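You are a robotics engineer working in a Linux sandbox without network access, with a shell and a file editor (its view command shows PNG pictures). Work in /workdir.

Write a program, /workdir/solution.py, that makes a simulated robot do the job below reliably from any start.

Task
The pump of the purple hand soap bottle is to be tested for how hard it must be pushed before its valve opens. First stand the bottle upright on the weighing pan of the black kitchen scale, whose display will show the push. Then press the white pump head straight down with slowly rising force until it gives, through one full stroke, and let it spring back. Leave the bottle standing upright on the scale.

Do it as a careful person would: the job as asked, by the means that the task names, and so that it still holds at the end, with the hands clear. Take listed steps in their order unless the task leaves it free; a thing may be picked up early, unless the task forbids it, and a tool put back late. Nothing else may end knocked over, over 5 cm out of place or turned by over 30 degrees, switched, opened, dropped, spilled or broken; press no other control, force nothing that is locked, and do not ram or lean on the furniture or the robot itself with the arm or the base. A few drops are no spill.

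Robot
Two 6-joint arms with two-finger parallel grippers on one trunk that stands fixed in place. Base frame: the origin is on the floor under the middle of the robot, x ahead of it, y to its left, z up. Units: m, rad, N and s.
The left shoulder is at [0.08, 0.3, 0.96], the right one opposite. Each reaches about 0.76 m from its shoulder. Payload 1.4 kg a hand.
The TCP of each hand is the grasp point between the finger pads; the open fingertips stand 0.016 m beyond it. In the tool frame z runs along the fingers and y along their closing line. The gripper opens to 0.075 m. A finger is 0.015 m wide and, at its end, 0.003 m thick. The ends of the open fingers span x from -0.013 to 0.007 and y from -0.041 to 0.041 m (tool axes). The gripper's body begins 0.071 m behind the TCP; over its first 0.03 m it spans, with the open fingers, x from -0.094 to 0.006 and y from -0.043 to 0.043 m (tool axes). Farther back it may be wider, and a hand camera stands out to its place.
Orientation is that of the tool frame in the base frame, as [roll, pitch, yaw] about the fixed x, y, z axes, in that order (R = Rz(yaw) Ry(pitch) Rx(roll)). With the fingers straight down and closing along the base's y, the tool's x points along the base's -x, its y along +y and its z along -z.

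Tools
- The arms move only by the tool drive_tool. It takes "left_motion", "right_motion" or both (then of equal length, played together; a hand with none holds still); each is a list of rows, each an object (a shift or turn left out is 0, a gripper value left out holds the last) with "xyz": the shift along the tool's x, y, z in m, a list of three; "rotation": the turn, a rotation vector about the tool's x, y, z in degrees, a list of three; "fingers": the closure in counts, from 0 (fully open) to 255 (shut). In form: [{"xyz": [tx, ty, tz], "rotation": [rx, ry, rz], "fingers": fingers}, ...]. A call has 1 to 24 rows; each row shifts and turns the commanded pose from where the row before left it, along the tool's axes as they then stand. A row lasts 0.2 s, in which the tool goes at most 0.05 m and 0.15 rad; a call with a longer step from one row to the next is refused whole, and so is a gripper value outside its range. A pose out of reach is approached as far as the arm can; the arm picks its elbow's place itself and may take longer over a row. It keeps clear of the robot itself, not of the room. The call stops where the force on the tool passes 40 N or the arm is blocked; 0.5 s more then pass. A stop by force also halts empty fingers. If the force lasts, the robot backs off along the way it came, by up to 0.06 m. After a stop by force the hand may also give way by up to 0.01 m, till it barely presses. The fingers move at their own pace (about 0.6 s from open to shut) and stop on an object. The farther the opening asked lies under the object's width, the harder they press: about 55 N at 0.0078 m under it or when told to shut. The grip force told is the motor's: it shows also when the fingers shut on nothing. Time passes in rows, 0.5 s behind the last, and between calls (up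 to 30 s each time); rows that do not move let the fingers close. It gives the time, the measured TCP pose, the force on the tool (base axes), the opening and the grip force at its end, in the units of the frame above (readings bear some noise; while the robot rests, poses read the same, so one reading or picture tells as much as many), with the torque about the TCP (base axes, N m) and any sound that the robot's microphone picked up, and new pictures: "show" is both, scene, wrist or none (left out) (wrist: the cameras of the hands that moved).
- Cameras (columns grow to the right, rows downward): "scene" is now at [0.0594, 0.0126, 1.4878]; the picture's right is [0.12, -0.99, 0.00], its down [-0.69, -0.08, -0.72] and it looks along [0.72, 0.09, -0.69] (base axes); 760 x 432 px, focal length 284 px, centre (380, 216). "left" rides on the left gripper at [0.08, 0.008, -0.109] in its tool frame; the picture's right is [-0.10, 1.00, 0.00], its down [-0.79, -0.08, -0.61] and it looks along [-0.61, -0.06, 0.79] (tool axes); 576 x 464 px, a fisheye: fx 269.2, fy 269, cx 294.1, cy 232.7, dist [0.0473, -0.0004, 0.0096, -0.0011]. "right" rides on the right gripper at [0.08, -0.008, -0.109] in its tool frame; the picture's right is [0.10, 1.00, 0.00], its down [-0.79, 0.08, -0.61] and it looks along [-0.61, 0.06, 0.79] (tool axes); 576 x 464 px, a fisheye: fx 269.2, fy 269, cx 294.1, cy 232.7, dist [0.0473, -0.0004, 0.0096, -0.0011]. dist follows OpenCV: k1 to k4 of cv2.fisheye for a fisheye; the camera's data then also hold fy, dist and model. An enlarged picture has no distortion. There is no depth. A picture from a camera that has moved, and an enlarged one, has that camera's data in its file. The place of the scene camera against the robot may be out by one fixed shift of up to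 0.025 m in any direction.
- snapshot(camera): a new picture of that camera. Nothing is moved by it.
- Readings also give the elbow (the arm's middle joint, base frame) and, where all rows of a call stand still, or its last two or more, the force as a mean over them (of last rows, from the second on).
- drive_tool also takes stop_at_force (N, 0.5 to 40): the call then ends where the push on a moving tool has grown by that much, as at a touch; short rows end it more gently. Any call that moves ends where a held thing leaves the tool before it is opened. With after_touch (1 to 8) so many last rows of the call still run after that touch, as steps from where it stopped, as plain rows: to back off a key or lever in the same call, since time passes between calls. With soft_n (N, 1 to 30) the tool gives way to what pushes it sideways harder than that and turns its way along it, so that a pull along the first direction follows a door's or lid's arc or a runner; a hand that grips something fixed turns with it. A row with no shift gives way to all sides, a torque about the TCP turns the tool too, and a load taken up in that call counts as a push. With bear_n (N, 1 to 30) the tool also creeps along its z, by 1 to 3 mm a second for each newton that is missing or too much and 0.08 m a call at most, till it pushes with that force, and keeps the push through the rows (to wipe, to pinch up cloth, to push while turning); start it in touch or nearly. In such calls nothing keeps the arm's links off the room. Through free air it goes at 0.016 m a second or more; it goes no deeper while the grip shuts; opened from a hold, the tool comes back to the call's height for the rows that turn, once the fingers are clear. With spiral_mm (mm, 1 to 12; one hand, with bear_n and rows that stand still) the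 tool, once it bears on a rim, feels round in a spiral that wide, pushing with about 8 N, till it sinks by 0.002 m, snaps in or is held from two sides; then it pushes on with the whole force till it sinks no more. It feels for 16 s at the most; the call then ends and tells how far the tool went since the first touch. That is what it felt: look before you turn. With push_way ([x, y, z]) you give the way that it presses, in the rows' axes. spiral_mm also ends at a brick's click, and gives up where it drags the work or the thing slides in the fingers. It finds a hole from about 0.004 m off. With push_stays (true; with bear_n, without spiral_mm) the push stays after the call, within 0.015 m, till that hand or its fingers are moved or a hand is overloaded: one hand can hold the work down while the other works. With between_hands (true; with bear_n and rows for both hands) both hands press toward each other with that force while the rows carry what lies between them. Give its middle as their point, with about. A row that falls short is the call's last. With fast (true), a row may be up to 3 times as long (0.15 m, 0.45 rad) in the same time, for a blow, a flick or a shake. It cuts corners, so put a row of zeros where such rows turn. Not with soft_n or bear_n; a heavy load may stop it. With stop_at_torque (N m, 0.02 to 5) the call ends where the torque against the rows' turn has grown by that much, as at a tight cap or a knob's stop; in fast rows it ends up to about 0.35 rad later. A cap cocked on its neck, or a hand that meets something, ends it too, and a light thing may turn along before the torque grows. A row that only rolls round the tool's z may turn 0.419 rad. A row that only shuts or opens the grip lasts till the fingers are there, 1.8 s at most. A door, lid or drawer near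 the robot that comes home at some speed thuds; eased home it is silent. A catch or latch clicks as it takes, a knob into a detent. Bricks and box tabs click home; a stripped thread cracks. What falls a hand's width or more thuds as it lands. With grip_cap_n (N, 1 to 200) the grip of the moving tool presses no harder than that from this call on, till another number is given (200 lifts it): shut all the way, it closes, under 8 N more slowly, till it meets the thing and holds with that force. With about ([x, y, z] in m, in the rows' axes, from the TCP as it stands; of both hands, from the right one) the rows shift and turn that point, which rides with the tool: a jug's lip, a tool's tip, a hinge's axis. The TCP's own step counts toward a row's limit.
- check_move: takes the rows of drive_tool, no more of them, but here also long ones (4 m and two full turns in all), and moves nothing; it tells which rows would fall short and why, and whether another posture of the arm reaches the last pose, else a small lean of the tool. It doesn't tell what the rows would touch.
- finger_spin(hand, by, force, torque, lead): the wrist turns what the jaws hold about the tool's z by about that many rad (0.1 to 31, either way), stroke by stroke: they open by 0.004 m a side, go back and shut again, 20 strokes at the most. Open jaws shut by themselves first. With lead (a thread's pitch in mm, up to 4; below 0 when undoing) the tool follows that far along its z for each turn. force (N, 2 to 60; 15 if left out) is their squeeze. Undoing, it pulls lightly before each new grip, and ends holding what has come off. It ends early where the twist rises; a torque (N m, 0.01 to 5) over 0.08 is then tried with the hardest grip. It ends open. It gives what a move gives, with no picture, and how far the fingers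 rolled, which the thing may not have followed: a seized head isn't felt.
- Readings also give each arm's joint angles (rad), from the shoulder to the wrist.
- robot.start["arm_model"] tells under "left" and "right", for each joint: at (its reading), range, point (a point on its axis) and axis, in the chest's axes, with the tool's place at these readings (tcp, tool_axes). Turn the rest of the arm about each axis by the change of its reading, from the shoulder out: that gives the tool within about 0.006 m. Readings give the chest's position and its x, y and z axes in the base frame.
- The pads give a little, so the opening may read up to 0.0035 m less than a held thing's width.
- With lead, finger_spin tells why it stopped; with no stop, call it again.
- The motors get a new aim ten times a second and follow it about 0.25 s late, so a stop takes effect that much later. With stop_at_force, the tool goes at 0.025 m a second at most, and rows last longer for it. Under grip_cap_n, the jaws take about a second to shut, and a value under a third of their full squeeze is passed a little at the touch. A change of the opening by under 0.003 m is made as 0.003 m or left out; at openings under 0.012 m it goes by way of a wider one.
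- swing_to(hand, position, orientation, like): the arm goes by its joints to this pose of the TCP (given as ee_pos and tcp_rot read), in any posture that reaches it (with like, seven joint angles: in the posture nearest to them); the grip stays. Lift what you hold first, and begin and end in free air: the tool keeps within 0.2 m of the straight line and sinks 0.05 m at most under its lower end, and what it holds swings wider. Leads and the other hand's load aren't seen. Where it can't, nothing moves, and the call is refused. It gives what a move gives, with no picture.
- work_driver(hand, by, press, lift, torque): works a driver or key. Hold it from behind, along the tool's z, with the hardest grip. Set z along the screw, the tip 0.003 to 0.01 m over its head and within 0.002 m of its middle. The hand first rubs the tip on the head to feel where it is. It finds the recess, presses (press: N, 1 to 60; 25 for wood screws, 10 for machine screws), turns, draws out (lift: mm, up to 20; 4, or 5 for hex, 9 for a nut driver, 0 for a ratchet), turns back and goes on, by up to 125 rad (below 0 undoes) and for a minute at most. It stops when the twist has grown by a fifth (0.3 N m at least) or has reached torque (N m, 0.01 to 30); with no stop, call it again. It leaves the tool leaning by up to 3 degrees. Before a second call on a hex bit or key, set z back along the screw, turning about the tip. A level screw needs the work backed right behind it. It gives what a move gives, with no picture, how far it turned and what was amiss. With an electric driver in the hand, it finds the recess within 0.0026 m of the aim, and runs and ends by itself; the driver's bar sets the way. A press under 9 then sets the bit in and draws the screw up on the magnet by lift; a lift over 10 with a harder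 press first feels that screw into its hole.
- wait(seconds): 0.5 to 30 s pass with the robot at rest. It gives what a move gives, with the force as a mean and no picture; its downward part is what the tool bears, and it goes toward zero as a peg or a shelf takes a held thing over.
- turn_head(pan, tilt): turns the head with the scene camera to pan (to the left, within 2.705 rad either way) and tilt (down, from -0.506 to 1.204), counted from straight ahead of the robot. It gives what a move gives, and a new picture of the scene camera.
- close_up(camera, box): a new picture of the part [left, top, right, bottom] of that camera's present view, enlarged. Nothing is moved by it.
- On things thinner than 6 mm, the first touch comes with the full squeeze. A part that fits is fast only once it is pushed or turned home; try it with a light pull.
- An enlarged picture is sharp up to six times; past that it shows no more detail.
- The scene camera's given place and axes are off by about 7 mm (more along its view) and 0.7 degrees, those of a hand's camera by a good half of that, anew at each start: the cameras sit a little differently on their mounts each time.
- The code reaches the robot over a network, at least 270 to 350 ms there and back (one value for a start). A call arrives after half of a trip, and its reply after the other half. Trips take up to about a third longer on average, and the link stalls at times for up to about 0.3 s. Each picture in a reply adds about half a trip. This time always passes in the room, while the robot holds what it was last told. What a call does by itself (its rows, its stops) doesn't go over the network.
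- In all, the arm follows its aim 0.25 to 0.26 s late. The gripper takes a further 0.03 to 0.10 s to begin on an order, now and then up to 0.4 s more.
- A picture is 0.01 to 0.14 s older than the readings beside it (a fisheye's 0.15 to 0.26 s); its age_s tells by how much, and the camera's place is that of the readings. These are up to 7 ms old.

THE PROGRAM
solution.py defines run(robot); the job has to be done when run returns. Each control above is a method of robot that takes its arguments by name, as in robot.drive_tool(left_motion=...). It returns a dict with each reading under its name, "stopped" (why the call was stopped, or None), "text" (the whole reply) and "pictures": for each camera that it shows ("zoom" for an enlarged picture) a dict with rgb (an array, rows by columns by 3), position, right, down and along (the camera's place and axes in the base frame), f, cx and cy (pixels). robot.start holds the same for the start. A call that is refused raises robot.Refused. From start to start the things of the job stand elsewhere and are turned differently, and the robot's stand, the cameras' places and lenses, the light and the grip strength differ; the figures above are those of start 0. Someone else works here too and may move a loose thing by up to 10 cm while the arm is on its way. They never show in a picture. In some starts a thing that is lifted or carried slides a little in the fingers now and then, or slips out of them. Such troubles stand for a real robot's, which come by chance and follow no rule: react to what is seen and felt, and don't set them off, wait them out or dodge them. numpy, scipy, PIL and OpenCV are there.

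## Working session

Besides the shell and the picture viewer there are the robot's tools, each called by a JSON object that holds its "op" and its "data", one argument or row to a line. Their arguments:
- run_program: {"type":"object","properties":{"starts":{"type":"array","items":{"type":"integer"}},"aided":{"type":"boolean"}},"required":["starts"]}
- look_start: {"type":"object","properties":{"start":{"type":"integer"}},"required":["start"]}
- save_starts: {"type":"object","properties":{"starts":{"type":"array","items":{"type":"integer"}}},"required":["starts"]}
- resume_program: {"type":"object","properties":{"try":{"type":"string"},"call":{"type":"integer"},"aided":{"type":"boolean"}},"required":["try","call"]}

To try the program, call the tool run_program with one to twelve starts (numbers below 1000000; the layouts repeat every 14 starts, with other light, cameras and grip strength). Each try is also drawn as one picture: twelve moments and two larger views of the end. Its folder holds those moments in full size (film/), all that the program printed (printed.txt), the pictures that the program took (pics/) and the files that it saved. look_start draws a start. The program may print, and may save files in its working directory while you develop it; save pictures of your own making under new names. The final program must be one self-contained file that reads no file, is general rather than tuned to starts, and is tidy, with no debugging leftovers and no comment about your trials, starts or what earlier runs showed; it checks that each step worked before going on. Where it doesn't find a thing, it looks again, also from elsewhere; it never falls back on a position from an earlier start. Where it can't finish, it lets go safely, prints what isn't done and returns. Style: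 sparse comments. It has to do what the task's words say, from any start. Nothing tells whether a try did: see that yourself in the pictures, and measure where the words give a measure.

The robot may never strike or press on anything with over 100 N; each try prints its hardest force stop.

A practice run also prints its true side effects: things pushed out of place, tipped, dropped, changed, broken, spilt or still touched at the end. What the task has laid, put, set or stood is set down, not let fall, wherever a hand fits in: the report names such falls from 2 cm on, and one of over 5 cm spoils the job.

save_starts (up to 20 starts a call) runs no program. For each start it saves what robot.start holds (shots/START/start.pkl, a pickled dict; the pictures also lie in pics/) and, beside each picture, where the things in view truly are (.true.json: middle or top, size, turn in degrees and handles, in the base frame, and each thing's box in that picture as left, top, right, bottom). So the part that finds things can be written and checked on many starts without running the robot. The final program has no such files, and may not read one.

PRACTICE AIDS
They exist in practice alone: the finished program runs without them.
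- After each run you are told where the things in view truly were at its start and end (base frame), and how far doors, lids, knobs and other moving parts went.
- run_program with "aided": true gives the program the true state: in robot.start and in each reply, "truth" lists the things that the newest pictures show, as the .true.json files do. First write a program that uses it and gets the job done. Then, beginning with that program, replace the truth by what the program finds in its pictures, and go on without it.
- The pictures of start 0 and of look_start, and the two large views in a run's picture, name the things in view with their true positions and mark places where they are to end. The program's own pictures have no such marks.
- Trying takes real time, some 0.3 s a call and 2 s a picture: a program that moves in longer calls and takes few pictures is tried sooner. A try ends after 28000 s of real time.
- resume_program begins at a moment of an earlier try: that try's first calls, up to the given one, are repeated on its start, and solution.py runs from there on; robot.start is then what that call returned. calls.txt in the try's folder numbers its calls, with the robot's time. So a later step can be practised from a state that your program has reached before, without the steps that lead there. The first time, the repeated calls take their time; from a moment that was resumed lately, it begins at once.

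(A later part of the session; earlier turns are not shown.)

{"op": "run_program", "data": {
  "starts": [1,2],
  "aided": true
}}

```text
start 1: the program ran to its end; ended at 84 s after 49 calls; force stops 0; side effects: none; picture: runs/005_start1/film.png
truly, at the start (base frame, m): hand soap bottle middle [0.712, -0.08, 0.997], turned -90.0 degrees; kitchen scale pan top [0.73, 0.14, 0.932], turned -90.0 degrees; soap pump middle [0.715, -0.088, 1.121], slid to -0.0 (shut 0.0, open 0.013); disposal switch middle [0.368, -0.37, 0.78], turned to -6.0 degrees (shut -6.0, open 6.0); left base unit door middle [0.384, 0.331, 0.521], turned to 0.0 degrees (shut 0.0, open 108.0); kitchen scale tare button middle [0.626, 0.085, 0.933], slid to -0.0 (shut 0.0, open 0.002)
truly, at the end (base frame, m): hand soap bottle middle [0.712, -0.08, 0.997], turned -90.0 degrees; kitchen scale pan top [0.73, 0.14, 0.932], turned -90.0 degrees; soap pump middle [0.715, -0.088, 1.121], slid to -0.0 (shut 0.0, open 0.013); disposal switch middle [0.368, -0.37, 0.78], turned to -6.0 degrees (shut -6.0, open 6.0)
truly, parts that move: soap pump slides from 0 (shut) to 13 (open) mm: -0 at the start, -0 to -0 on the way, -0 at the end; disposal switch turns from -6 (shut) to 6 (open) degrees: -6 at the start, -6 to -6 on the way, -6 at the end; left base unit door turns from 0 (shut) to 108 (open) degrees: 0 at the start, 0 to 0 on the way, 0 at the end; kitchen scale tare button slides from 0 (shut) to 2 (open) mm: -0 at the start, -0 to -0 on the way, -0 at the end
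park    l t=7.3 p=[0.3021 0.4161 1.1401] e= pitch=-0.1 dq=[ -5.  -2.   8. -11.   0.   6.] L=0.0 F=[0.8, -1.2, 1.4] w=0.0751
park    r t=14.9 p=[ 0.302  -0.419   1.1414] e= pitch=0.0 dq=[  2. -11.  16. -12.   5.   5.] L=0.0 F=[0.5, 1.6, 1.0] w=0.0751
s20     l t=23.0 p=[0.5384 0.0212 1.0763] e=[-0.8  0.5 -0.7] pitch=0.1 dq=[  5.  12. -13. -11.   3.  -6.] L=0.0 F=[-4.1, 2.7, -0.9] w=0.0751
s20     l t=24.2 p=[0.5388 0.021  1.0762] e=[-0.4  0.3 -0.8] pitch=0.1 dq=[  5.  12. -14. -11.  -3.  -5.] L=0.0 F=[-4.6, 2.1, -0.2] w=0.0751
s10     l t=30.2 p=[ 0.6262 -0.0283  1.0758] e=[ 0.6  1.3 -1.2] pitch=0.3 dq=[-3. 13.  9.  2. -6.  0.] L=0.0 F=[-1.9, 0.6, 0.9] w=0.0751
up      l t=34.7 p=[ 0.6521 -0.0444  1.1626] e=[0.6 0.4 0.6] pitch=-0.1 dq=[ -3.  15. -12.   9.   0.  -4.] L=0.0 F=[-8.9, 5.2, -3.3] w=0.0751
{1: array([0.0039, 0.0149, 0.0065, 0.0087, 0.    , 0.0043]), -1: array([-0.0061, -0.005 , -0.0126, -0.0126, -0.0039, -0.0048])}
s20     r t=49.9 p=[ 0.521  -0.143   1.0776] e=[-1.5  0.9  0.6] pitch=-0.0 dq=[  2.  11. -12. -11.   2.  -8.] L=0.0 F=[-5.4, -1.9, 0.0] w=0.0751
s20     r t=51.2 p=[ 0.5223 -0.1434  1.0771] e=[-0.2  0.5  0.1] pitch=-0.1 dq=[ -1.   8. -12.  -8.   0.  -6.] L=0.0 F=[-3.5, -0.4, -0.5] w=0.0751
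s10     r t=55.8 p=[ 0.616  -0.1117  1.076 ] e=[-1.2  0.3 -1. ] pitch=-0.0 dq=[-3. 13.  5. -4. -5.  5.] L=0.0 F=[-0.1, 0.7, 2.4] w=0.0751
s04     r t=58.5 p=[ 0.6736 -0.0925  1.078 ] e=[-0.5  0.3  1. ] pitch=0.1 dq=[ -5.  15.  -7.  -3. -11.   5.] L=0.0 F=[-8.9, -2.8, -1.4] w=0.0751
up      r t=62.9 p=[ 0.6463 -0.1014  1.1614] e=[ 0.6  1.  -0.6] pitch=0.1 dq=[  5. -19.  13.  -5.  10.  -8.] L=0.0 F=[6.3, 2.2, 1.4] w=0.0751
p04     r t=67.1 p=[ 0.6742 -0.0931  1.1629] e=[ 0.1 -0.3  0.9] pitch=0.2 dq=[  4. -19.  -0.  -5.   1.   2.] L=0.0 F=[-2.9, -1.1, -5.0] w=0.0
p0      r t=73.6 p=[ 0.7125 -0.0803  1.1541] e=[ 0.5 -0.3 -2.9] pitch=0.0 dq=[ -0.  10. -21.  16.   3.  -6.] L=0.0 F=[-7.6, -2.5, -3.3] w=0.0
{1: array([0.0045, 0.0088, 0.0052, 0.0086, 0.003 , 0.0033]), -1: array([ 0.0009, -0.0107, -0.0179,  0.0015,  0.0024, -0.0065])}

start 2: the program ran to its end; ended at 79 s after 53 calls; force stops 0; side effects: none; picture: runs/005_start2/film.png
truly, at the start (base frame, m): hand soap bottle middle [0.43, -0.13, 0.997], turned -90.0 degrees; kitchen scale pan top [0.448, 0.09, 0.932], turned -90.0 degrees; soap pump middle [0.433, -0.138, 1.121], slid to -0.0 (shut 0.0, open 0.013); kitchen scale middle [0.43, 0.09, 0.923], turned -90.0 degrees; disposal switch middle [0.318, -0.42, 0.78], turned to -6.0 degrees (shut -6.0, open 6.0); kitchen scale tare button middle [0.344, 0.035, 0.933], slid to -0.0 (shut 0.0, open 0.002); soap pump collar middle [0.43, -0.13, 1.009], turned -90.0 degrees
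truly, at the end (base frame, m): hand soap bottle middle [0.43, -0.13, 0.997], turned -90.0 degrees; kitchen scale pan top [0.448, 0.09, 0.932], turned -90.0 degrees; soap pump middle [0.433, -0.138, 1.121], slid to -0.0 (shut 0.0, open 0.013); soap pump collar middle [0.43, -0.13, 1.009], turned -90.0 degrees; disposal switch middle [0.318, -0.42, 0.78], turned to -6.0 degrees (shut -6.0, open 6.0); kitchen scale middle [0.43, 0.09, 0.923], turned -90.0 degrees; spray button middle [0.664, -0.633, 1.156], slid to -0.0 (shut 0.0, open 0.003); kitchen scale tare button middle [0.344, 0.035, 0.933], slid to -0.0 (shut 0.0, open 0.002); spray head middle [0.683, -0.644, 1.15], slid to -0.0 (shut 0.0, open 0.07)
truly, parts that move: soap pump slides from 0 (shut) to 13 (open) mm: -0 at the start, -0 to -0 on the way, -0 at the end; disposal switch turns from -6 (shut) to 6 (open) degrees: -6 at the start, -6 to -6 on the way, -6 at the end; kitchen scale tare button slides from 0 (shut) to 2 (open) mm: -0 at the start, -0 to -0 on the way, -0 at the end; spray button slides from 0 (shut) to 3 (open) mm: -0 at the start, -0 to -0 on the way, -0 at the end; spray head slides from 0 (shut) to 70 (open) mm: -0 at the start, -0 to -0 on the way, -0 at the end
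park    l t=5.1 p=[0.3007 0.4166 1.1393] e= pitch=-0.1 dq=[ -7.   4.   5. -14.  -4.   4.] L=0.0 F=[0.6, -0.7, 3.5] w=0.075
park    r t=10.4 p=[ 0.3022 -0.4151  1.1396] e= pitch=-0.2 dq=[ 13.   0.   5. -10.  17.   6.] L=0.0 F=[0.9, 3.4, 3.9] w=0.075
s20     l t=17.6 p=[0.2986 0.02   1.0753] e=[-1.  -1.6 -1.7] pitch=0.3 dq=[  4.   5.   8. -11.   3.  -0.] L=0.0 F=[-0.9, 2.0, 1.7] w=0.075
s20     l t=18.8 p=[0.2994 0.0209 1.0755] e=[-0.2 -0.7 -1.5] pitch=0.2 dq=[  1.  -8.   7. -10.   2.  -6.] L=0.0 F=[1.3, -0.7, -1.0] w=0.075
s10     l t=23.3 p=[ 0.3654 -0.055   1.0773] e=[ 0.6 -0.8  0.3] pitch=0.0 dq=[  5.  -9.  12. -14.   4.  -4.] L=0.0 F=[2.5, -1.9, 0.9] w=0.075
s04     l t=26.1 p=[ 0.4029 -0.0995  1.0758] e=[-1.   0.2 -1.2] pitch=0.0 dq=[  3.   7. -14.  12.   1.  -4.] L=0.0 F=[-2.2, 3.0, -1.1] w=0.075
up      l t=29.4 p=[ 0.3854 -0.0778  1.1617] e=[ 1.  -0.9 -0.3] pitch=0.2 dq=[ -4. -14.  -4.   6.  -2.  -2.] L=0.0 F=[-1.2, 2.4, -4.0] w=0.075
p04     l t=32.2 p=[ 0.4046 -0.0993  1.1622] e=[0.7 0.4 0.2] pitch=-0.1 dq=[ -1.   6.  -8. -11.  -0.   5.] L=0.0 F=[-3.5, 3.9, -2.6] w=0.0
p0      l t=34.9 p=[ 0.4295 -0.1293  1.1565] e=[-0.5  0.7 -0.5] pitch=-0.0 dq=[ -1.   9. -14.  12.  -2.   3.] L=0.0 F=[-4.5, 5.7, -3.5] w=0.0
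{1: array([0.0046, 0.0075, 0.0097, 0.0081, 0.0037, 0.0013]), -1: array([ 0.0002, -0.0081, -0.0107, -0.0128, -0.0022, -0.0031])}
s20     r t=48.1 p=[ 0.248  -0.2121  1.0787] e=[-0.2  1.3  1.7] pitch=-0.1 dq=[-23. -10.  12.  10. -28.   1.] L=0.0 F=[1.0, 2.1, 4.3] w=0.075
s20     r t=49.3 p=[ 0.2485 -0.2141  1.0763] e=[ 0.3 -0.7 -0.7] pitch=-0.0 dq=[-11.  -5.   7.   9. -13. -10.] L=0.0 F=[1.1, 1.7, 1.6] w=0.075
s10     r t=56.3 p=[ 0.34   -0.1728  1.0751] e=[ 0.9 -1.1 -1.9] pitch=0.1 dq=[-0.  1.  5.  2.  6. -3.] L=0.0 F=[-0.6, 0.6, 0.7] w=0.075
s04     r t=59.1 p=[ 0.3933 -0.1469  1.0777] e=[-0.3 -0.2  0.7] pitch=0.0 dq=[  1.   5.  -9. -10.  -2.  -3.] L=0.0 F=[-3.4, -2.2, -2.4] w=0.075
up      r t=64.7 p=[ 0.3658 -0.1591  1.1636] e=[-0.6  0.1  1.6] pitch=-0.3 dq=[-1.  6.  7. -6. -2. -0.] L=0.0 F=[0.4, -1.1, 0.1] w=0.075
p04     r t=67.6 p=[ 0.3934 -0.1461  1.161 ] e=[-0.2  0.6 -1. ] pitch=0.1 dq=[ -5.   6. -11.  -6.  -9.   1.] L=0.0 F=[-2.8, -1.9, -3.7] w=0.0
p0      r t=70.1 p=[ 0.4292 -0.1294  1.1571] e=[-0.8  0.6  0.1] pitch=0.2 dq=[ -3.   7.  -7. -14.  -1.   1.] L=0.0 F=[-3.9, 0.1, -2.2] w=0.0
{1: array([-0.0003,  0.0033,  0.0069,  0.0038,  0.0046,  0.0054]), -1: array([ 0.0027, -0.0046, -0.006 , -0.0073, -0.0038, -0.0071])}
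```

{"op": "run_program", "data": {
  "starts": [14,3,4,5,6,7,8,9,10,11,12,13],
  "aided": true
}}

```text
start 14: the program ran to its end; ended at 90 s after 62 calls; force stops 0; side effects: none; picture: runs/006_start14/film.png
truly, at the start (base frame, m): hand soap bottle middle [0.6, -0.145, 0.997], turned -90.0 degrees; kitchen scale pan top [0.618, 0.075, 0.932], turned -90.0 degrees; soap pump middle [0.603, -0.153, 1.121], slid to -0.0 (shut 0.0, open 0.013); disposal switch middle [0.318, -0.32, 0.78], turned to -6.0 degrees (shut -6.0, open 6.0); kitchen scale tare button middle [0.514, 0.02, 0.933], slid to -0.0 (shut 0.0, open 0.002); kitchen scale middle [0.6, 0.075, 0.923], turned -90.0 degrees; spray button middle [0.664, -0.533, 1.156], slid to -0.0 (shut 0.0, open 0.003)
truly, at the end (base frame, m): hand soap bottle middle [0.6, -0.145, 0.997], turned -90.0 degrees; kitchen scale pan top [0.618, 0.075, 0.932], turned -90.0 degrees; soap pump middle [0.603, -0.153, 1.121], slid to -0.0 (shut 0.0, open 0.013); disposal switch middle [0.318, -0.32, 0.78], turned to -6.0 degrees (shut -6.0, open 6.0); spray button middle [0.664, -0.533, 1.156], slid to -0.0 (shut 0.0, open 0.003); spray head middle [0.683, -0.544, 1.15], slid to -0.0 (shut 0.0, open 0.07); soap pump collar middle [0.6, -0.145, 1.009], turned -90.0 degrees
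truly, parts that move: soap pump slides from 0 (shut) to 13 (open) mm: -0 at the start, -0 to -0 on the way, -0 at the end; disposal switch turns from -6 (shut) to 6 (open) degrees: -6 at the start, -6 to -6 on the way, -6 at the end; kitchen scale tare button slides from 0 (shut) to 2 (open) mm: -0 at the start, -0 to -0 on the way, -0 at the end; spray button slides from 0 (shut) to 3 (open) mm: -0 at the start, -0 to -0 on the way, -0 at the end; spray head slides from 0 (shut) to 70 (open) mm: -0 at the start, -0 to -0 on the way, -0 at the end
park    l t=5.3 p=[0.3015 0.4177 1.1395] e= pitch=0.0 dq=[-11.  -4.   8. -11. -10.   5.] L=0.0 F=[0.2, 1.2, 3.7] w=0.0749
park    r t=10.6 p=[ 0.3028 -0.416   1.1405] e= pitch=-0.3 dq=[ 5. -4.  7. -6.  3.  9.] L=0.0 F=[-0.5, -2.8, 3.0] w=0.0749
s20     l t=17.8 p=[ 0.445  -0.0194  1.0747] e=[-0.6 -1.6 -2.3] pitch=0.3 dq=[  3.   5. -10.  -9.  -4.  -5.] L=0.0 F=[-3.7, 2.3, 0.1] w=0.0749
s20     l t=20.2 p=[ 0.4473 -0.0172  1.0764] e=[ 1.7  0.6 -0.6] pitch=-0.0 dq=[ -3. -13.  11.  10.  -4.  -2.] L=0.0 F=[2.5, -2.8, 0.7] w=0.0749
s10     l t=24.7 p=[ 0.5242 -0.081   1.0774] e=[1.4 0.4 0.4] pitch=-0.0 dq=[-6. 10. -8.  8. -4.  2.] L=0.0 F=[-5.1, 2.7, -1.2] w=0.0749
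s04     l t=28.6 p=[ 0.5691 -0.1199  1.0773] e=[-0.  -0.3  0.3] pitch=0.1 dq=[ 3. 11. -9.  7. -1. -5.] L=0.0 F=[-4.8, 4.0, -0.1] w=0.0749
up      l t=34.2 p=[ 0.5457 -0.1005  1.1617] e=[-0.3 -0.  -0.3] pitch=-0.0 dq=[  4. -18.   6.  -7.   8.   2.] L=0.0 F=[4.9, -3.4, -0.4] w=0.0749
p04     l t=37.0 p=[ 0.5698 -0.1207  1.1615] e=[ 0.7 -1.1 -0.5] pitch=0.0 dq=[ 3.  5. -1.  6.  9. -4.] L=0.0 F=[-6.9, 6.0, -3.9] w=0.0
p0      l t=43.1 p=[ 0.5999 -0.1455  1.1576] e=[-0.1 -0.5  0.6] pitch=0.2 dq=[  1.   3.  14. -15.   2.   3.] L=0.0 F=[-0.9, 0.7, 0.4] w=0.0
{1: array([0.002 , 0.0037, 0.007 , 0.0029, 0.002 , 0.0034]), -1: array([-0.0028, -0.0085,  0.0084, -0.0079, -0.0054, -0.0025])}
s20     r t=56.9 p=[ 0.4068 -0.1997  1.0728] e=[-1.   0.5 -4.2] pitch=0.7 dq=[ -1.  10.   3. -12.  -6.  -4.] L=0.0 F=[1.3, -1.8, 2.3] w=0.0749
s20     r t=59.3 p=[ 0.4078 -0.2002  1.0781] e=[ 0.  -0.   1.1] pitch=-0.2 dq=[ 6. -6. -8. -8.  8. -4.] L=0.0 F=[-0.3, 0.9, -1.5] w=0.0749
s10     r t=65.2 p=[ 0.504  -0.1739  1.0776] e=[ 0.1 -1.3  0.6] pitch=0.1 dq=[ -5. -12.   9.   4.  -5.  -2.] L=0.0 F=[4.2, 0.1, 0.9] w=0.0749
s04     r t=69.1 p=[ 0.56   -0.1557  1.076 ] e=[-1.6  0.3 -1. ] pitch=-0.0 dq=[ -0.  13. -20.  -2.  -8.   2.] L=0.0 F=[-3.4, -2.3, -0.2] w=0.0749
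up      r t=75.8 p=[ 0.5314 -0.1636  1.1644] e=[-1.3  0.7  2.4] pitch=-0.0 dq=[ -2.  -4. -13.   2.  -1.  -2.] L=0.0 F=[0.6, -0.5, 0.1] w=0.0749
p04     r t=78.6 p=[ 0.5615 -0.1563  1.1613] e=[-0.1 -0.3 -0.7] pitch=0.1 dq=[  2.   9. -16.  -3.   7.  -2.] L=0.0 F=[-4.8, -2.3, -2.7] w=0.0
p0      r t=81.2 p=[ 0.5988 -0.1463  1.1568] e=[-1.2 -1.3 -0.2] pitch=0.1 dq=[  0.  14. -21.  10.  -3.  -2.] L=0.0 F=[-8.3, -1.7, -3.1] w=0.0
{1: array([ 0.0004,  0.0116,  0.0031,  0.0054, -0.0026,  0.0013]), -1: array([-0.0058, -0.0032, -0.0179, -0.003 , -0.0024, -0.0052])}

start 3: the program ran to its end; ended at 86 s after 54 calls; force stops 0; side effects: none; picture: runs/006_start3/film.png
truly, at the start (base frame, m): hand soap bottle middle [0.6, 0.13, 0.997], turned -90.0 degrees; kitchen scale pan top [0.618, 0.35, 0.932], turned -90.0 degrees; soap pump middle [0.603, 0.122, 1.121], slid to -0.0 (shut 0.0, open 0.013); kitchen scale tare button middle [0.514, 0.295, 0.933], slid to -0.0 (shut 0.0, open 0.002); disposal switch middle [0.318, -0.32, 0.78], turned to -6.0 degrees (shut -6.0, open 6.0); kitchen scale middle [0.6, 0.35, 0.923], turned -90.0 degrees; soap pump collar middle [0.6, 0.13, 1.009], turned -90.0 degrees; spray button middle [0.664, -0.533, 1.156], slid to -0.0 (shut 0.0, open 0.003)
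truly, at the end (base frame, m): hand soap bottle middle [0.6, 0.13, 0.997], turned -90.0 degrees; kitchen scale pan top [0.618, 0.35, 0.932], turned -90.0 degrees; soap pump middle [0.603, 0.122, 1.121], slid to -0.0 (shut 0.0, open 0.013); kitchen scale tare button middle [0.514, 0.295, 0.933], slid to -0.0 (shut 0.0, open 0.002); disposal switch middle [0.318, -0.32, 0.78], turned to -6.0 degrees (shut -6.0, open 6.0); kitchen scale middle [0.6, 0.35, 0.923], turned -90.0 degrees; spray button middle [0.664, -0.533, 1.156], slid to -0.0 (shut 0.0, open 0.003); spray head middle [0.683, -0.544, 1.15], slid to -0.0 (shut 0.0, open 0.07); soap pump collar middle [0.6, 0.13, 1.009], turned -90.0 degrees
truly, parts that move: soap pump slides from 0 (shut) to 13 (open) mm: -0 at the start, -0 to 1.9 on the way, -0 at the end; kitchen scale tare button slides from 0 (shut) to 2 (open) mm: -0 at the start, -0 to -0 on the way, -0 at the end; disposal switch turns from -6 (shut) to 6 (open) degrees: -6 at the start, -6 to -6 on the way, -6 at the end; spray button slides from 0 (shut) to 3 (open) mm: -0 at the start, -0 to -0 on the way, -0 at the end; spray head slides from 0 (shut) to 70 (open) mm: -0 at the start, -0 to -0 on the way, -0 at the end
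park    l t=5.2 p=[0.3018 0.419  1.1401] e= pitch=0.1 dq=[  8.  -8.  12. -13.  13.   0.] L=0.0 F=[1.2, -1.7, 2.9] w=0.0751
park    r t=10.6 p=[ 0.3025 -0.4158  1.1393] e= pitch=-0.0 dq=[  6.  -2.   7. -11.   3.   7.] L=0.0 F=[-0.2, -3.5, 3.8] w=0.0751
s20     l t=16.7 p=[0.4102 0.1907 1.0729] e=[ 1.   0.6 -4.1] pitch=0.3 dq=[ 4.  1.  3.  3.  1. -3.] L=0.0 F=[0.3, 1.4, 1.7] w=0.0751
s20     l t=18.0 p=[0.4086 0.1896 1.0776] e=[-0.6 -0.5  0.6] pitch=-0.2 dq=[  2.  -6. -11.   8.  -4.   3.] L=0.0 F=[1.3, 2.3, -5.3] w=0.0751
s10     l t=21.7 p=[0.5043 0.1596 1.0764] e=[-0.3 -0.5 -0.6] pitch=0.0 dq=[  4.   5. -13.  -2.  14.   3.] L=0.0 F=[-4.1, 1.0, -0.4] w=0.0751
s04     l t=26.0 p=[0.5615 0.1411 1.0756] e=[-0.3 -0.9 -1.4] pitch=0.3 dq=[-1.  5.  7.  7. -5.  4.] L=0.0 F=[1.9, -0.5, 1.2] w=0.0751
up      l t=29.4 p=[0.534  0.1497 1.1614] e=[ 0.8 -1.3 -0.6] pitch=0.0 dq=[ -2. -12.  -8.   9.  -2.   2.] L=0.0 F=[-0.1, -0.7, -2.7] w=0.0751
p04     l t=32.5 p=[0.5615 0.1421 1.1627] e=[-0.3  0.1  0.7] pitch=-0.2 dq=[ -2.   7. -12.   1.   3.  -6.] L=0.0 F=[-7.3, 2.0, -2.8] w=0.0
p0      l t=35.3 p=[0.5992 0.1299 1.1583] e=[-0.8 -0.1  1.3] pitch=-0.1 dq=[ -4.  10. -12.   8.  -7.  -2.] L=0.0 F=[-5.1, 1.3, -3.1] w=0.0
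{1: array([0.0021, 0.0082, 0.0036, 0.0164, 0.0037, 0.0035]), -1: array([-0.0014, -0.0062, -0.0113, -0.0007, -0.0039, -0.0034])}
s20     r t=50.0 p=[0.4438 0.0055 1.076 ] e=[ 0.2  0.1 -1. ] pitch=-0.0 dq=[  3.   7. -12.  -4.  -5.  -6.] L=0.0 F=[-2.5, -2.3, -0.3] w=0.0751
s20     r t=52.6 p=[0.4432 0.0055 1.0765] e=[-0.4  0.1 -0.5] pitch=0.0 dq=[ 3. -7.  6. -5. -3. -3.] L=0.0 F=[2.4, 1.8, -2.2] w=0.0751
s10     r t=56.2 p=[0.5224 0.0679 1.0772] e=[0.6 0.2 0.2] pitch=-0.1 dq=[ 4.  7. -6.  6.  1.  1.] L=0.0 F=[-4.9, -4.8, -1.2] w=0.0751
s04     r t=59.3 p=[0.5681 0.105  1.0787] e=[-0.6 -0.1  1.7] pitch=-0.3 dq=[  5.  11. -10.   9.   5.   3.] L=0.0 F=[-5.6, -5.0, -0.5] w=0.0751
up      r t=65.2 p=[0.545  0.0876 1.1609] e=[-0.2  1.2 -1.1] pitch=0.4 dq=[  4. -21.  -6.   3.   9.   4.] L=0.0 F=[1.0, 0.5, -1.5] w=0.0751
p04     r t=68.2 p=[0.5694 0.1041 1.1624] e=[ 0.7 -1.   0.4] pitch=0.1 dq=[-2.  9. -9.  7. -5.  1.] L=0.0 F=[-6.9, -5.8, -3.9] w=0.0
p0      r t=75.0 p=[0.6013 0.1313 1.1576] e=[1.3 1.3 0.6] pitch=-1.0 dq=[-3.  7.  1. 40. -4.  1.] L=0.0 F=[-5.4, -4.2, -0.5] w=0.0
{1: array([0.0042, 0.0109, 0.0023, 0.0142, 0.0058, 0.0012]), -1: array([-0.0048, -0.0096, -0.0108, -0.0038, -0.0017, -0.0033])}

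start 4: the program ran to its end; ended at 93 s after 60 calls; force stops 0; side effects: none; picture: runs/006_start4/film.png
truly, at the start (base frame, m): hand soap bottle middle [0.6, 0.019, 0.997], turned -90.0 degrees; kitchen scale pan top [0.618, 0.239, 0.932], turned -90.0 degrees; soap pump middle [0.603, 0.011, 1.121], slid to -0.0 (shut 0.0, open 0.013); kitchen scale tare button middle [0.514, 0.184, 0.933], slid to -0.0 (shut 0.0, open 0.002); disposal switch middle [0.318, -0.42, 0.78], turned to -6.0 degrees (shut -6.0, open 6.0); kitchen scale middle [0.6, 0.239, 0.923], turned -90.0 degrees; soap pump collar middle [0.6, 0.019, 1.009], turned -90.0 degrees
truly, at the end (base frame, m): hand soap bottle middle [0.6, 0.019, 0.997], turned -90.0 degrees; kitchen scale pan top [0.618, 0.239, 0.932], turned -90.0 degrees; soap pump middle [0.603, 0.011, 1.121], slid to -0.0 (shut 0.0, open 0.013); kitchen scale tare button middle [0.514, 0.184, 0.933], slid to -0.0 (shut 0.0, open 0.002); disposal switch middle [0.318, -0.42, 0.78], turned to -6.0 degrees (shut -6.0, open 6.0); kitchen scale middle [0.6, 0.239, 0.923], turned -90.0 degrees; spray button middle [0.664, -0.633, 1.156], slid to -0.0 (shut 0.0, open 0.003)
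truly, parts that move: soap pump slides from 0 (shut) to 13 (open) mm: -0 at the start, -0 to 0.7 on the way, -0 at the end; kitchen scale tare button slides from 0 (shut) to 2 (open) mm: -0 at the start, -0 to -0 on the way, -0 at the end; disposal switch turns from -6 (shut) to 6 (open) degrees: -6 at the start, -6 to -6 on the way, -6 at the end; spray button slides from 0 (shut) to 3 (open) mm: -0 at the start, -0 to -0 on the way, -0 at the end; spray head slides from 0 (shut) to 70 (open) mm: -0 at the start, -0 to -0 on the way, -0 at the end
park    l t=5.2 p=[0.3021 0.4164 1.1404] e= pitch=-0.1 dq=[  0.  -4.  10. -12.  12.  -9.] L=0.0 F=[0.9, -0.9, 1.9] w=0.075
park    r t=10.5 p=[ 0.3017 -0.4157  1.1408] e= pitch=-0.0 dq=[  6.  -2.  13. -18.   3.   5.] L=0.0 F=[-0.2, -0.9, 2.3] w=0.075
s20     l t=17.1 p=[0.4222 0.1132 1.0686] e=[-0.4  1.9 -8.4] pitch=0.8 dq=[ 7.  3. -8.  2.  3. -8.] L=0.0 F=[-1.6, 2.1, 2.4] w=0.075
s20     l t=18.5 p=[0.4235 0.1103 1.0761] e=[ 0.9 -1.  -0.9] pitch=0.5 dq=[  7. -13.  -1.  -4.   2.  -5.] L=0.0 F=[-2.6, 0.5, -3.3] w=0.075
s10     l t=23.5 p=[0.5121 0.0657 1.0773] e=[0.8 0.6 0.3] pitch=0.1 dq=[ -0. -11.  -3.  -4.  -0.   0.] L=0.0 F=[0.1, -1.8, -1.2] w=0.075
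s04     l t=29.0 p=[0.565  0.0376 1.0778] e=[0.5 0.1 0.8] pitch=-0.0 dq=[ 2.  9. 11. -1.  1.  2.] L=0.0 F=[-0.2, 0.2, 2.1] w=0.075
up      l t=33.6 p=[0.5383 0.0515 1.1621] e=[0.4 0.2 0.1] pitch=-0.1 dq=[  2. -13.  -8.   5.   3.   2.] L=0.0 F=[-1.9, 1.2, -4.2] w=0.075
p04     l t=36.6 p=[0.563  0.0374 1.162 ] e=[-1.5 -0.1  0. ] pitch=-0.1 dq=[ -0.  15. -17.   9.   2.   2.] L=0.0 F=[-5.9, 3.2, -3.0] w=0.0
p0      l t=43.2 p=[0.6006 0.019  1.16  ] e=[0.6 0.  3. ] pitch=-0.4 dq=[ 4. 15. -3. 14.  5. -0.] L=0.0 F=[-7.3, 2.7, -3.9] w=0.0
{1: array([ 0.0041,  0.0156,  0.009 ,  0.0061,  0.0049, -0.0005]), -1: array([-0.006 , -0.0045, -0.0042,  0.0053, -0.0112, -0.0022])}
s20     r t=57.4 p=[ 0.4274 -0.0832  1.0769] e=[-0.4 -0.5 -0.1] pitch=-0.1 dq=[  4.  12. -13. -10.  -3.  -2.] L=0.0 F=[-2.2, -2.5, -0.1] w=0.075
s20     r t=58.8 p=[ 0.4291 -0.0835  1.0758] e=[ 1.3 -0.8 -1.2] pitch=0.3 dq=[-3.  7. -8.  3. -2. -3.] L=0.0 F=[-2.3, -1.1, -2.5] w=0.075
s10     r t=63.6 p=[ 0.5152 -0.0319  1.078 ] e=[ 1.3 -0.   1. ] pitch=0.3 dq=[-2. -7.  2. -6. -1. -3.] L=0.0 F=[-1.2, -1.0, -2.3] w=0.075
s04     r t=67.9 p=[ 0.5663 -0.0015  1.0784] e=[ 0.7 -0.2  1.4] pitch=-0.5 dq=[ -2.  10. -15.  16.   1.  -2.] L=0.0 F=[-8.3, -3.6, -1.2] w=0.075
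up      r t=75.1 p=[ 0.5402 -0.0183  1.1642] e=[ 0.5 -1.7  2.2] pitch=0.0 dq=[  3. -16.  -6.  -2.   3.  -3.] L=0.0 F=[-3.5, -1.9, -4.2] w=0.075
p04     r t=78.1 p=[ 0.5667 -0.0002  1.1612] e=[ 1.1  1.1 -0.8] pitch=-0.2 dq=[ 0.  4. -6.  8.  1. -1.] L=0.0 F=[-6.8, -3.6, -2.9] w=0.0
p0      r t=82.2 p=[0.5999 0.018  1.158 ] e=[-0.1 -1.   1. ] pitch=-0.0 dq=[ -0.  13. -10.   7.  -2.   1.] L=0.0 F=[-0.7, -1.4, 0.9] w=0.0
{1: array([0.001 , 0.0122, 0.005 , 0.0095, 0.0008, 0.0017]), -1: array([-0.0011, -0.006 , -0.0104, -0.0052,  0.0028,  0.0018])}

start 5: the program ran to its end; ended at 92 s after 60 calls; force stops 0; side effects: none; picture: runs/006_start5/film.png
truly, at the start (base frame, m): hand soap bottle middle [0.542, -0.13, 0.997], turned -90.0 degrees; kitchen scale pan top [0.56, 0.09, 0.932], turned -90.0 degrees; soap pump middle [0.545, -0.138, 1.121], slid to -0.0 (shut 0.0, open 0.013); disposal switch middle [0.368, -0.42, 0.78], turned to -6.0 degrees (shut -6.0, open 6.0); kitchen scale tare button middle [0.456, 0.035, 0.933], slid to -0.0 (shut 0.0, open 0.002); kitchen scale middle [0.542, 0.09, 0.923], turned -90.0 degrees; left base unit door middle [0.384, 0.281, 0.521], turned to 0.0 degrees (shut 0.0, open 108.0); soap pump collar middle [0.542, -0.13, 1.009], turned -90.0 degrees
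truly, at the end (base frame, m): hand soap bottle middle [0.542, -0.13, 0.997], turned -90.0 degrees; kitchen scale pan top [0.56, 0.09, 0.932], turned -90.0 degrees; soap pump middle [0.545, -0.138, 1.121], slid to -0.0 (shut 0.0, open 0.013); disposal switch middle [0.368, -0.42, 0.78], turned to -6.0 degrees (shut -6.0, open 6.0); soap pump collar middle [0.542, -0.13, 1.009], turned -90.0 degrees
truly, parts that move: soap pump slides from 0 (shut) to 13 (open) mm: -0 at the start, -0 to -0 on the way, -0 at the end; disposal switch turns from -6 (shut) to 6 (open) degrees: -6 at the start, -6 to -6 on the way, -6 at the end; kitchen scale tare button slides from 0 (shut) to 2 (open) mm: -0 at the start, -0 to -0 on the way, -0 at the end; left base unit door turns from 0 (shut) to 108 (open) degrees: 0 at the start, 0 to 0 on the way, 0 at the end
park    l t=7.5 p=[0.3017 0.4166 1.1401] e= pitch=0.0 dq=[-10.  -3.  11. -16. -12.   5.] L=0.0 F=[0.2, -0.8, 1.0] w=0.0751
park    r t=14.9 p=[ 0.3018 -0.4178  1.1397] e= pitch=-0.1 dq=[-4. -4.  8. -9.  2.  9.] L=0.0 F=[1.4, 0.8, 1.4] w=0.0751
s20     l t=22.3 p=[0.3903 0.0013 1.0753] e=[-2.5 -1.8 -1.7] pitch=0.1 dq=[  0.  10. -12.  -9.  -6.  -4.] L=0.0 F=[-1.1, 3.2, -0.2] w=0.0751
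s20     l t=24.9 p=[0.3932 0.0037 1.076 ] e=[ 0.4  0.6 -1. ] pitch=-0.0 dq=[  3.   7. -15.  11.  -0.   5.] L=0.0 F=[-1.5, 1.4, -0.3] w=0.0751
s10     l t=32.1 p=[ 0.4684 -0.0637  1.0789] e=[ 1.  -0.3  1.9] pitch=-0.5 dq=[  1.   9. -13.  -1.  -8.  -1.] L=0.0 F=[-6.3, 5.6, -1.2] w=0.0751
s04     l t=37.6 p=[ 0.5126 -0.1028  1.0759] e=[ 0.4  0.6 -1.1] pitch=-0.0 dq=[ 2. 15.  2. -4.  5.  5.] L=0.0 F=[-2.3, 1.5, 1.7] w=0.0751
up      l t=42.2 p=[ 0.4897 -0.0832  1.1624] e=[-0.1  0.2  0.4] pitch=0.1 dq=[  3.  -7. -13.   6.   7.   3.] L=0.0 F=[-0.4, 0.4, -3.3] w=0.0751
p04     l t=45.1 p=[ 0.5115 -0.1045  1.1614] e=[-0.7 -1.1 -0.6] pitch=-0.0 dq=[  0.  14. -14.   9.  -4.  -4.] L=0.0 F=[-6.8, 5.0, -4.1] w=0.0
p0      l t=49.0 p=[ 0.5417 -0.1303  1.1581] e=[-0.3 -0.3  1.1] pitch=-0.1 dq=[ 0. 16.  5. -6. -1. -3.] L=0.0 F=[-1.1, 1.0, 2.0] w=0.0
{1: array([0.0031, 0.0162, 0.0044, 0.0096, 0.0003, 0.0051]), -1: array([-0.0033, -0.001 , -0.0117, -0.0054, -0.0018, -0.0037])}
s20     r t=62.6 p=[ 0.3533 -0.1947  1.0731] e=[-0.1  1.8 -3.9] pitch=0.7 dq=[  7.   2.   7. -12.   7.  -2.] L=0.0 F=[-1.1, -2.1, 1.1] w=0.0751
s20     r t=65.0 p=[ 0.3543 -0.1975  1.0771] e=[ 0.9 -1.   0.1] pitch=-0.0 dq=[-2.  2. -9.  8.  2. -2.] L=0.0 F=[1.1, 0.6, -1.0] w=0.0751
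s10     r t=69.7 p=[ 0.4486 -0.163   1.0782] e=[0.9 0.3 1.2] pitch=-0.3 dq=[-2. -0.  9. -5. -3.  3.] L=0.0 F=[0.0, 0.5, 1.8] w=0.0751
s04     r t=72.6 p=[ 0.5038 -0.1437  1.077 ] e=[-0.5 -0.4  0. ] pitch=0.1 dq=[ -5.   6.  -8. -10.  -7.   2.] L=0.0 F=[-3.4, -1.2, -1.0] w=0.0751
up      r t=77.1 p=[ 0.476  -0.1532  1.1627] e=[0.  0.1 0.7] pitch=-0.2 dq=[-1. -6. -9. -5. -1. -1.] L=0.0 F=[0.5, 0.0, -1.6] w=0.0751
p04     r t=80.0 p=[ 0.5043 -0.1433  1.1608] e=[ 0.   0.  -1.2] pitch=0.0 dq=[ -2.   4. -13.  -1.  -2.   3.] L=0.0 F=[-5.1, -1.8, -2.7] w=0.0
p0      r t=82.7 p=[ 0.542  -0.1302  1.1557] e=[ 0.  -0.2 -1.3] pitch=0.1 dq=[ -1.   4. -14.  -2.  -1.   2.] L=0.0 F=[-5.3, -1.2, -2.2] w=0.0
{1: array([-0.0013,  0.0041,  0.0081,  0.0051,  0.0028,  0.0026]), -1: array([ 0.0005, -0.0024, -0.0129, -0.0024, -0.0011, -0.0011])}

start 6: the program ran to its end; ended at 84 s after 54 calls; force stops 0; side effects: none; picture: runs/006_start6/film.png
truly, at the start (base frame, m): hand soap bottle middle [0.6, 0.097, 0.997], turned -90.0 degrees; kitchen scale pan top [0.618, 0.317, 0.932], turned -90.0 degrees; soap pump middle [0.603, 0.089, 1.121], slid to -0.0 (shut 0.0, open 0.013); kitchen scale tare button middle [0.514, 0.262, 0.933], slid to -0.0 (shut 0.0, open 0.002); disposal switch middle [0.318, -0.37, 0.78], turned to -6.0 degrees (shut -6.0, open 6.0); kitchen scale middle [0.6, 0.317, 0.923], turned -90.0 degrees; soap pump collar middle [0.6, 0.097, 1.009], turned -90.0 degrees
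truly, at the end (base frame, m): hand soap bottle middle [0.6, 0.097, 0.997], turned -90.0 degrees; kitchen scale pan top [0.618, 0.317, 0.932], turned -90.0 degrees; soap pump middle [0.603, 0.089, 1.121], slid to -0.0 (shut 0.0, open 0.013); kitchen scale tare button middle [0.514, 0.262, 0.933], slid to -0.0 (shut 0.0, open 0.002); disposal switch middle [0.318, -0.37, 0.78], turned to -6.0 degrees (shut -6.0, open 6.0); kitchen scale middle [0.6, 0.317, 0.923], turned -90.0 degrees; spray button middle [0.664, -0.583, 1.156], slid to -0.0 (shut 0.0, open 0.003); spray head middle [0.683, -0.594, 1.15], slid to -0.0 (shut 0.0, open 0.07); soap pump collar middle [0.6, 0.097, 1.009], turned -90.0 degrees
truly, parts that move: soap pump slides from 0 (shut) to 13 (open) mm: -0 at the start, -0 to -0 on the way, -0 at the end; kitchen scale tare button slides from 0 (shut) to 2 (open) mm: -0 at the start, -0 to -0 on the way, -0 at the end; disposal switch turns from -6 (shut) to 6 (open) degrees: -6 at the start, -6 to -6 on the way, -6 at the end; spray button slides from 0 (shut) to 3 (open) mm: -0 at the start, -0 to -0 on the way, -0 at the end; spray head slides from 0 (shut) to 70 (open) mm: -0 at the start, -0 to -0 on the way, -0 at the end
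park    l t=5.2 p=[0.3015 0.4182 1.14  ] e= pitch=-0.3 dq=[10. -2.  4. -4. 10.  3.] L=0.0 F=[3.5, -2.7, 3.2] w=0.0751
park    r t=10.5 p=[ 0.3028 -0.4159  1.1403] e= pitch=-0.0 dq=[  6.  -5.  10. -11.   4.   3.] L=0.0 F=[-1.1, -2.9, 3.4] w=0.0751
s20     l t=16.8 p=[0.4118 0.1672 1.0732] e=[-1.  -0.1 -3.8] pitch=0.7 dq=[  3.  10.   4. -15.   4.  -5.] L=0.0 F=[-0.7, 0.5, 1.2] w=0.0751
s20     l t=18.2 p=[0.4132 0.1675 1.077 ] e=[0.4 0.2 0. ] pitch=0.0 dq=[ -1.   9.  -9. -10.  -1.  -3.] L=0.0 F=[-2.8, -0.1, -1.1] w=0.0751
s10     l t=23.0 p=[0.5074 0.1314 1.0774] e=[ 1.  -0.8  0.4] pitch=-0.2 dq=[ -2. -11.   8.  -6.  -4.   3.] L=0.0 F=[6.3, -2.1, 0.4] w=0.0751
s04     l t=25.9 p=[0.5623 0.111  1.0759] e=[-0.3 -0.1 -1.1] pitch=-0.0 dq=[  2.   5. -10.  12.   5.   3.] L=0.0 F=[-4.7, 0.9, -2.2] w=0.0751
up      l t=29.2 p=[0.5343 0.1216 1.1605] e=[-0.2 -0.  -1.5] pitch=0.1 dq=[  6. -10. -12.  13.  10.   1.] L=0.0 F=[0.5, -0.8, -2.2] w=0.0751
p04     l t=34.7 p=[0.5629 0.1103 1.1609] e=[ 0.3 -0.8 -1.1] pitch=-0.1 dq=[-1.  7.  7. -5. -2.  5.] L=0.0 F=[3.5, -1.0, 3.4] w=0.0
p0      l t=37.5 p=[0.6001 0.0965 1.1564] e=[ 0.1 -0.5 -0.6] pitch=0.2 dq=[-3.  6. -5.  6. -1.  2.] L=0.0 F=[-5.4, 2.6, -2.3] w=0.0
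{1: array([ 0.0049,  0.007 ,  0.0084,  0.0082, -0.0046,  0.005 ]), -1: array([-0.0042, -0.0044, -0.0061, -0.0123,  0.0023, -0.003 ])}
s20     r t=51.7 p=[ 0.4382 -0.0213  1.0762] e=[-0.7  0.2 -0.8] pitch=0.3 dq=[  2.  12.  -9. -17.  -0.  -5.] L=0.0 F=[-2.6, -3.4, -0.5] w=0.0751
s20     r t=52.9 p=[ 0.4406 -0.0217  1.0772] e=[ 1.7 -0.2  0.2] pitch=-0.2 dq=[-3.  6. -6. -8. -2. -4.] L=0.0 F=[-2.4, 0.6, 0.2] w=0.0751
s10     r t=56.5 p=[0.5185 0.0388 1.0782] e=[-0.9  1.   1.2] pitch=-0.2 dq=[  1.  10. -10.   9.  -1.  -3.] L=0.0 F=[-4.8, -2.6, -0.9] w=0.0751
s04     r t=60.7 p=[0.5663 0.0733 1.0782] e=[-1.5 -0.   1.2] pitch=-0.0 dq=[  1.  19. -18.   9.   3.   4.] L=0.0 F=[-5.0, -3.1, -0.8] w=0.0751
up      r t=66.5 p=[0.5433 0.0556 1.1614] e=[-0.3  0.1 -0.6] pitch=-0.0 dq=[ -3. -13. -17.   8.  -3.   3.] L=0.0 F=[-1.3, -0.7, -3.1] w=0.0751
p04     r t=69.5 p=[0.5685 0.0732 1.1612] e=[ 0.7 -0.1 -0.8] pitch=-0.1 dq=[  1.  16. -18.  13.   5.   1.] L=0.0 F=[-9.8, -5.4, -3.0] w=0.0
p0      r t=73.4 p=[0.6005 0.0973 1.1574] e=[0.5 0.3 0.4] pitch=-0.3 dq=[ -2.  16. -21.  21.   5.  -1.] L=0.0 F=[-3.7, -2.3, -1.5] w=0.0
{1: array([0.0005, 0.0166, 0.0107, 0.0081, 0.005 , 0.0038]), -1: array([ 0.0031, -0.0074, -0.0209, -0.0037,  0.0072, -0.0048])}

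start 7: the program ran to its end; ended at 79 s after 45 calls; force stops 0; side effects: none; picture: runs/006_start7/film.png
truly, at the start (base frame, m): hand soap bottle middle [0.699, -0.13, 0.997], turned -90.0 degrees; kitchen scale pan top [0.717, 0.09, 0.932], turned -90.0 degrees; soap pump middle [0.702, -0.138, 1.121], slid to -0.0 (shut 0.0, open 0.013); disposal switch middle [0.368, -0.42, 0.78], turned to -6.0 degrees (shut -6.0, open 6.0); left base unit door middle [0.384, 0.281, 0.521], turned to 0.0 degrees (shut 0.0, open 108.0)
truly, at the end (base frame, m): hand soap bottle middle [0.699, -0.13, 0.997], turned -90.0 degrees; kitchen scale pan top [0.717, 0.09, 0.932], turned -90.0 degrees; soap pump middle [0.702, -0.138, 1.121], slid to -0.0 (shut 0.0, open 0.013); disposal switch middle [0.368, -0.42, 0.78], turned to -6.0 degrees (shut -6.0, open 6.0)
truly, parts that move: soap pump slides from 0 (shut) to 13 (open) mm: -0 at the start, -0 to -0 on the way, -0 at the end; disposal switch turns from -6 (shut) to 6 (open) degrees: -6 at the start, -6 to -6 on the way, -6 at the end; left base unit door turns from 0 (shut) to 108 (open) degrees: 0 at the start, 0 to 0 on the way, 0 at the end; kitchen scale tare button slides from 0 (shut) to 2 (open) mm: -0 at the start, -0 to -0 on the way, -0 at the end
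park    l t=7.4 p=[0.3023 0.4164 1.1414] e= pitch=-0.2 dq=[ -4.  -4.  13. -12.  -0.   7.] L=0.0 F=[0.0, -0.8, 2.6] w=0.0751
park    r t=15.1 p=[ 0.3029 -0.4178  1.139 ] e= pitch=0.0 dq=[ 2. -7.  6. -6.  3.  5.] L=0.0 F=[1.4, 1.6, 3.2] w=0.0751
s20     l t=23.5 p=[ 0.5315 -0.0187  1.075 ] e=[-1.6 -0.4 -2. ] pitch=0.3 dq=[  2.  12. -15. -12.  -0.  -3.] L=0.0 F=[-2.3, 4.2, 1.1] w=0.0751
s20     l t=24.8 p=[ 0.5336 -0.0174  1.076 ] e=[ 0.5  0.9 -1. ] pitch=-0.1 dq=[ -4.  10. -16.  -3.  -6.  -8.] L=0.0 F=[-3.8, 1.7, -0.1] w=0.0751
s10     l t=32.1 p=[ 0.616  -0.074   1.0763] e=[-0.   0.2 -0.7] pitch=0.0 dq=[-2. -7.  6. -5. -6.  1.] L=0.0 F=[4.2, -3.6, 1.6] w=0.0751
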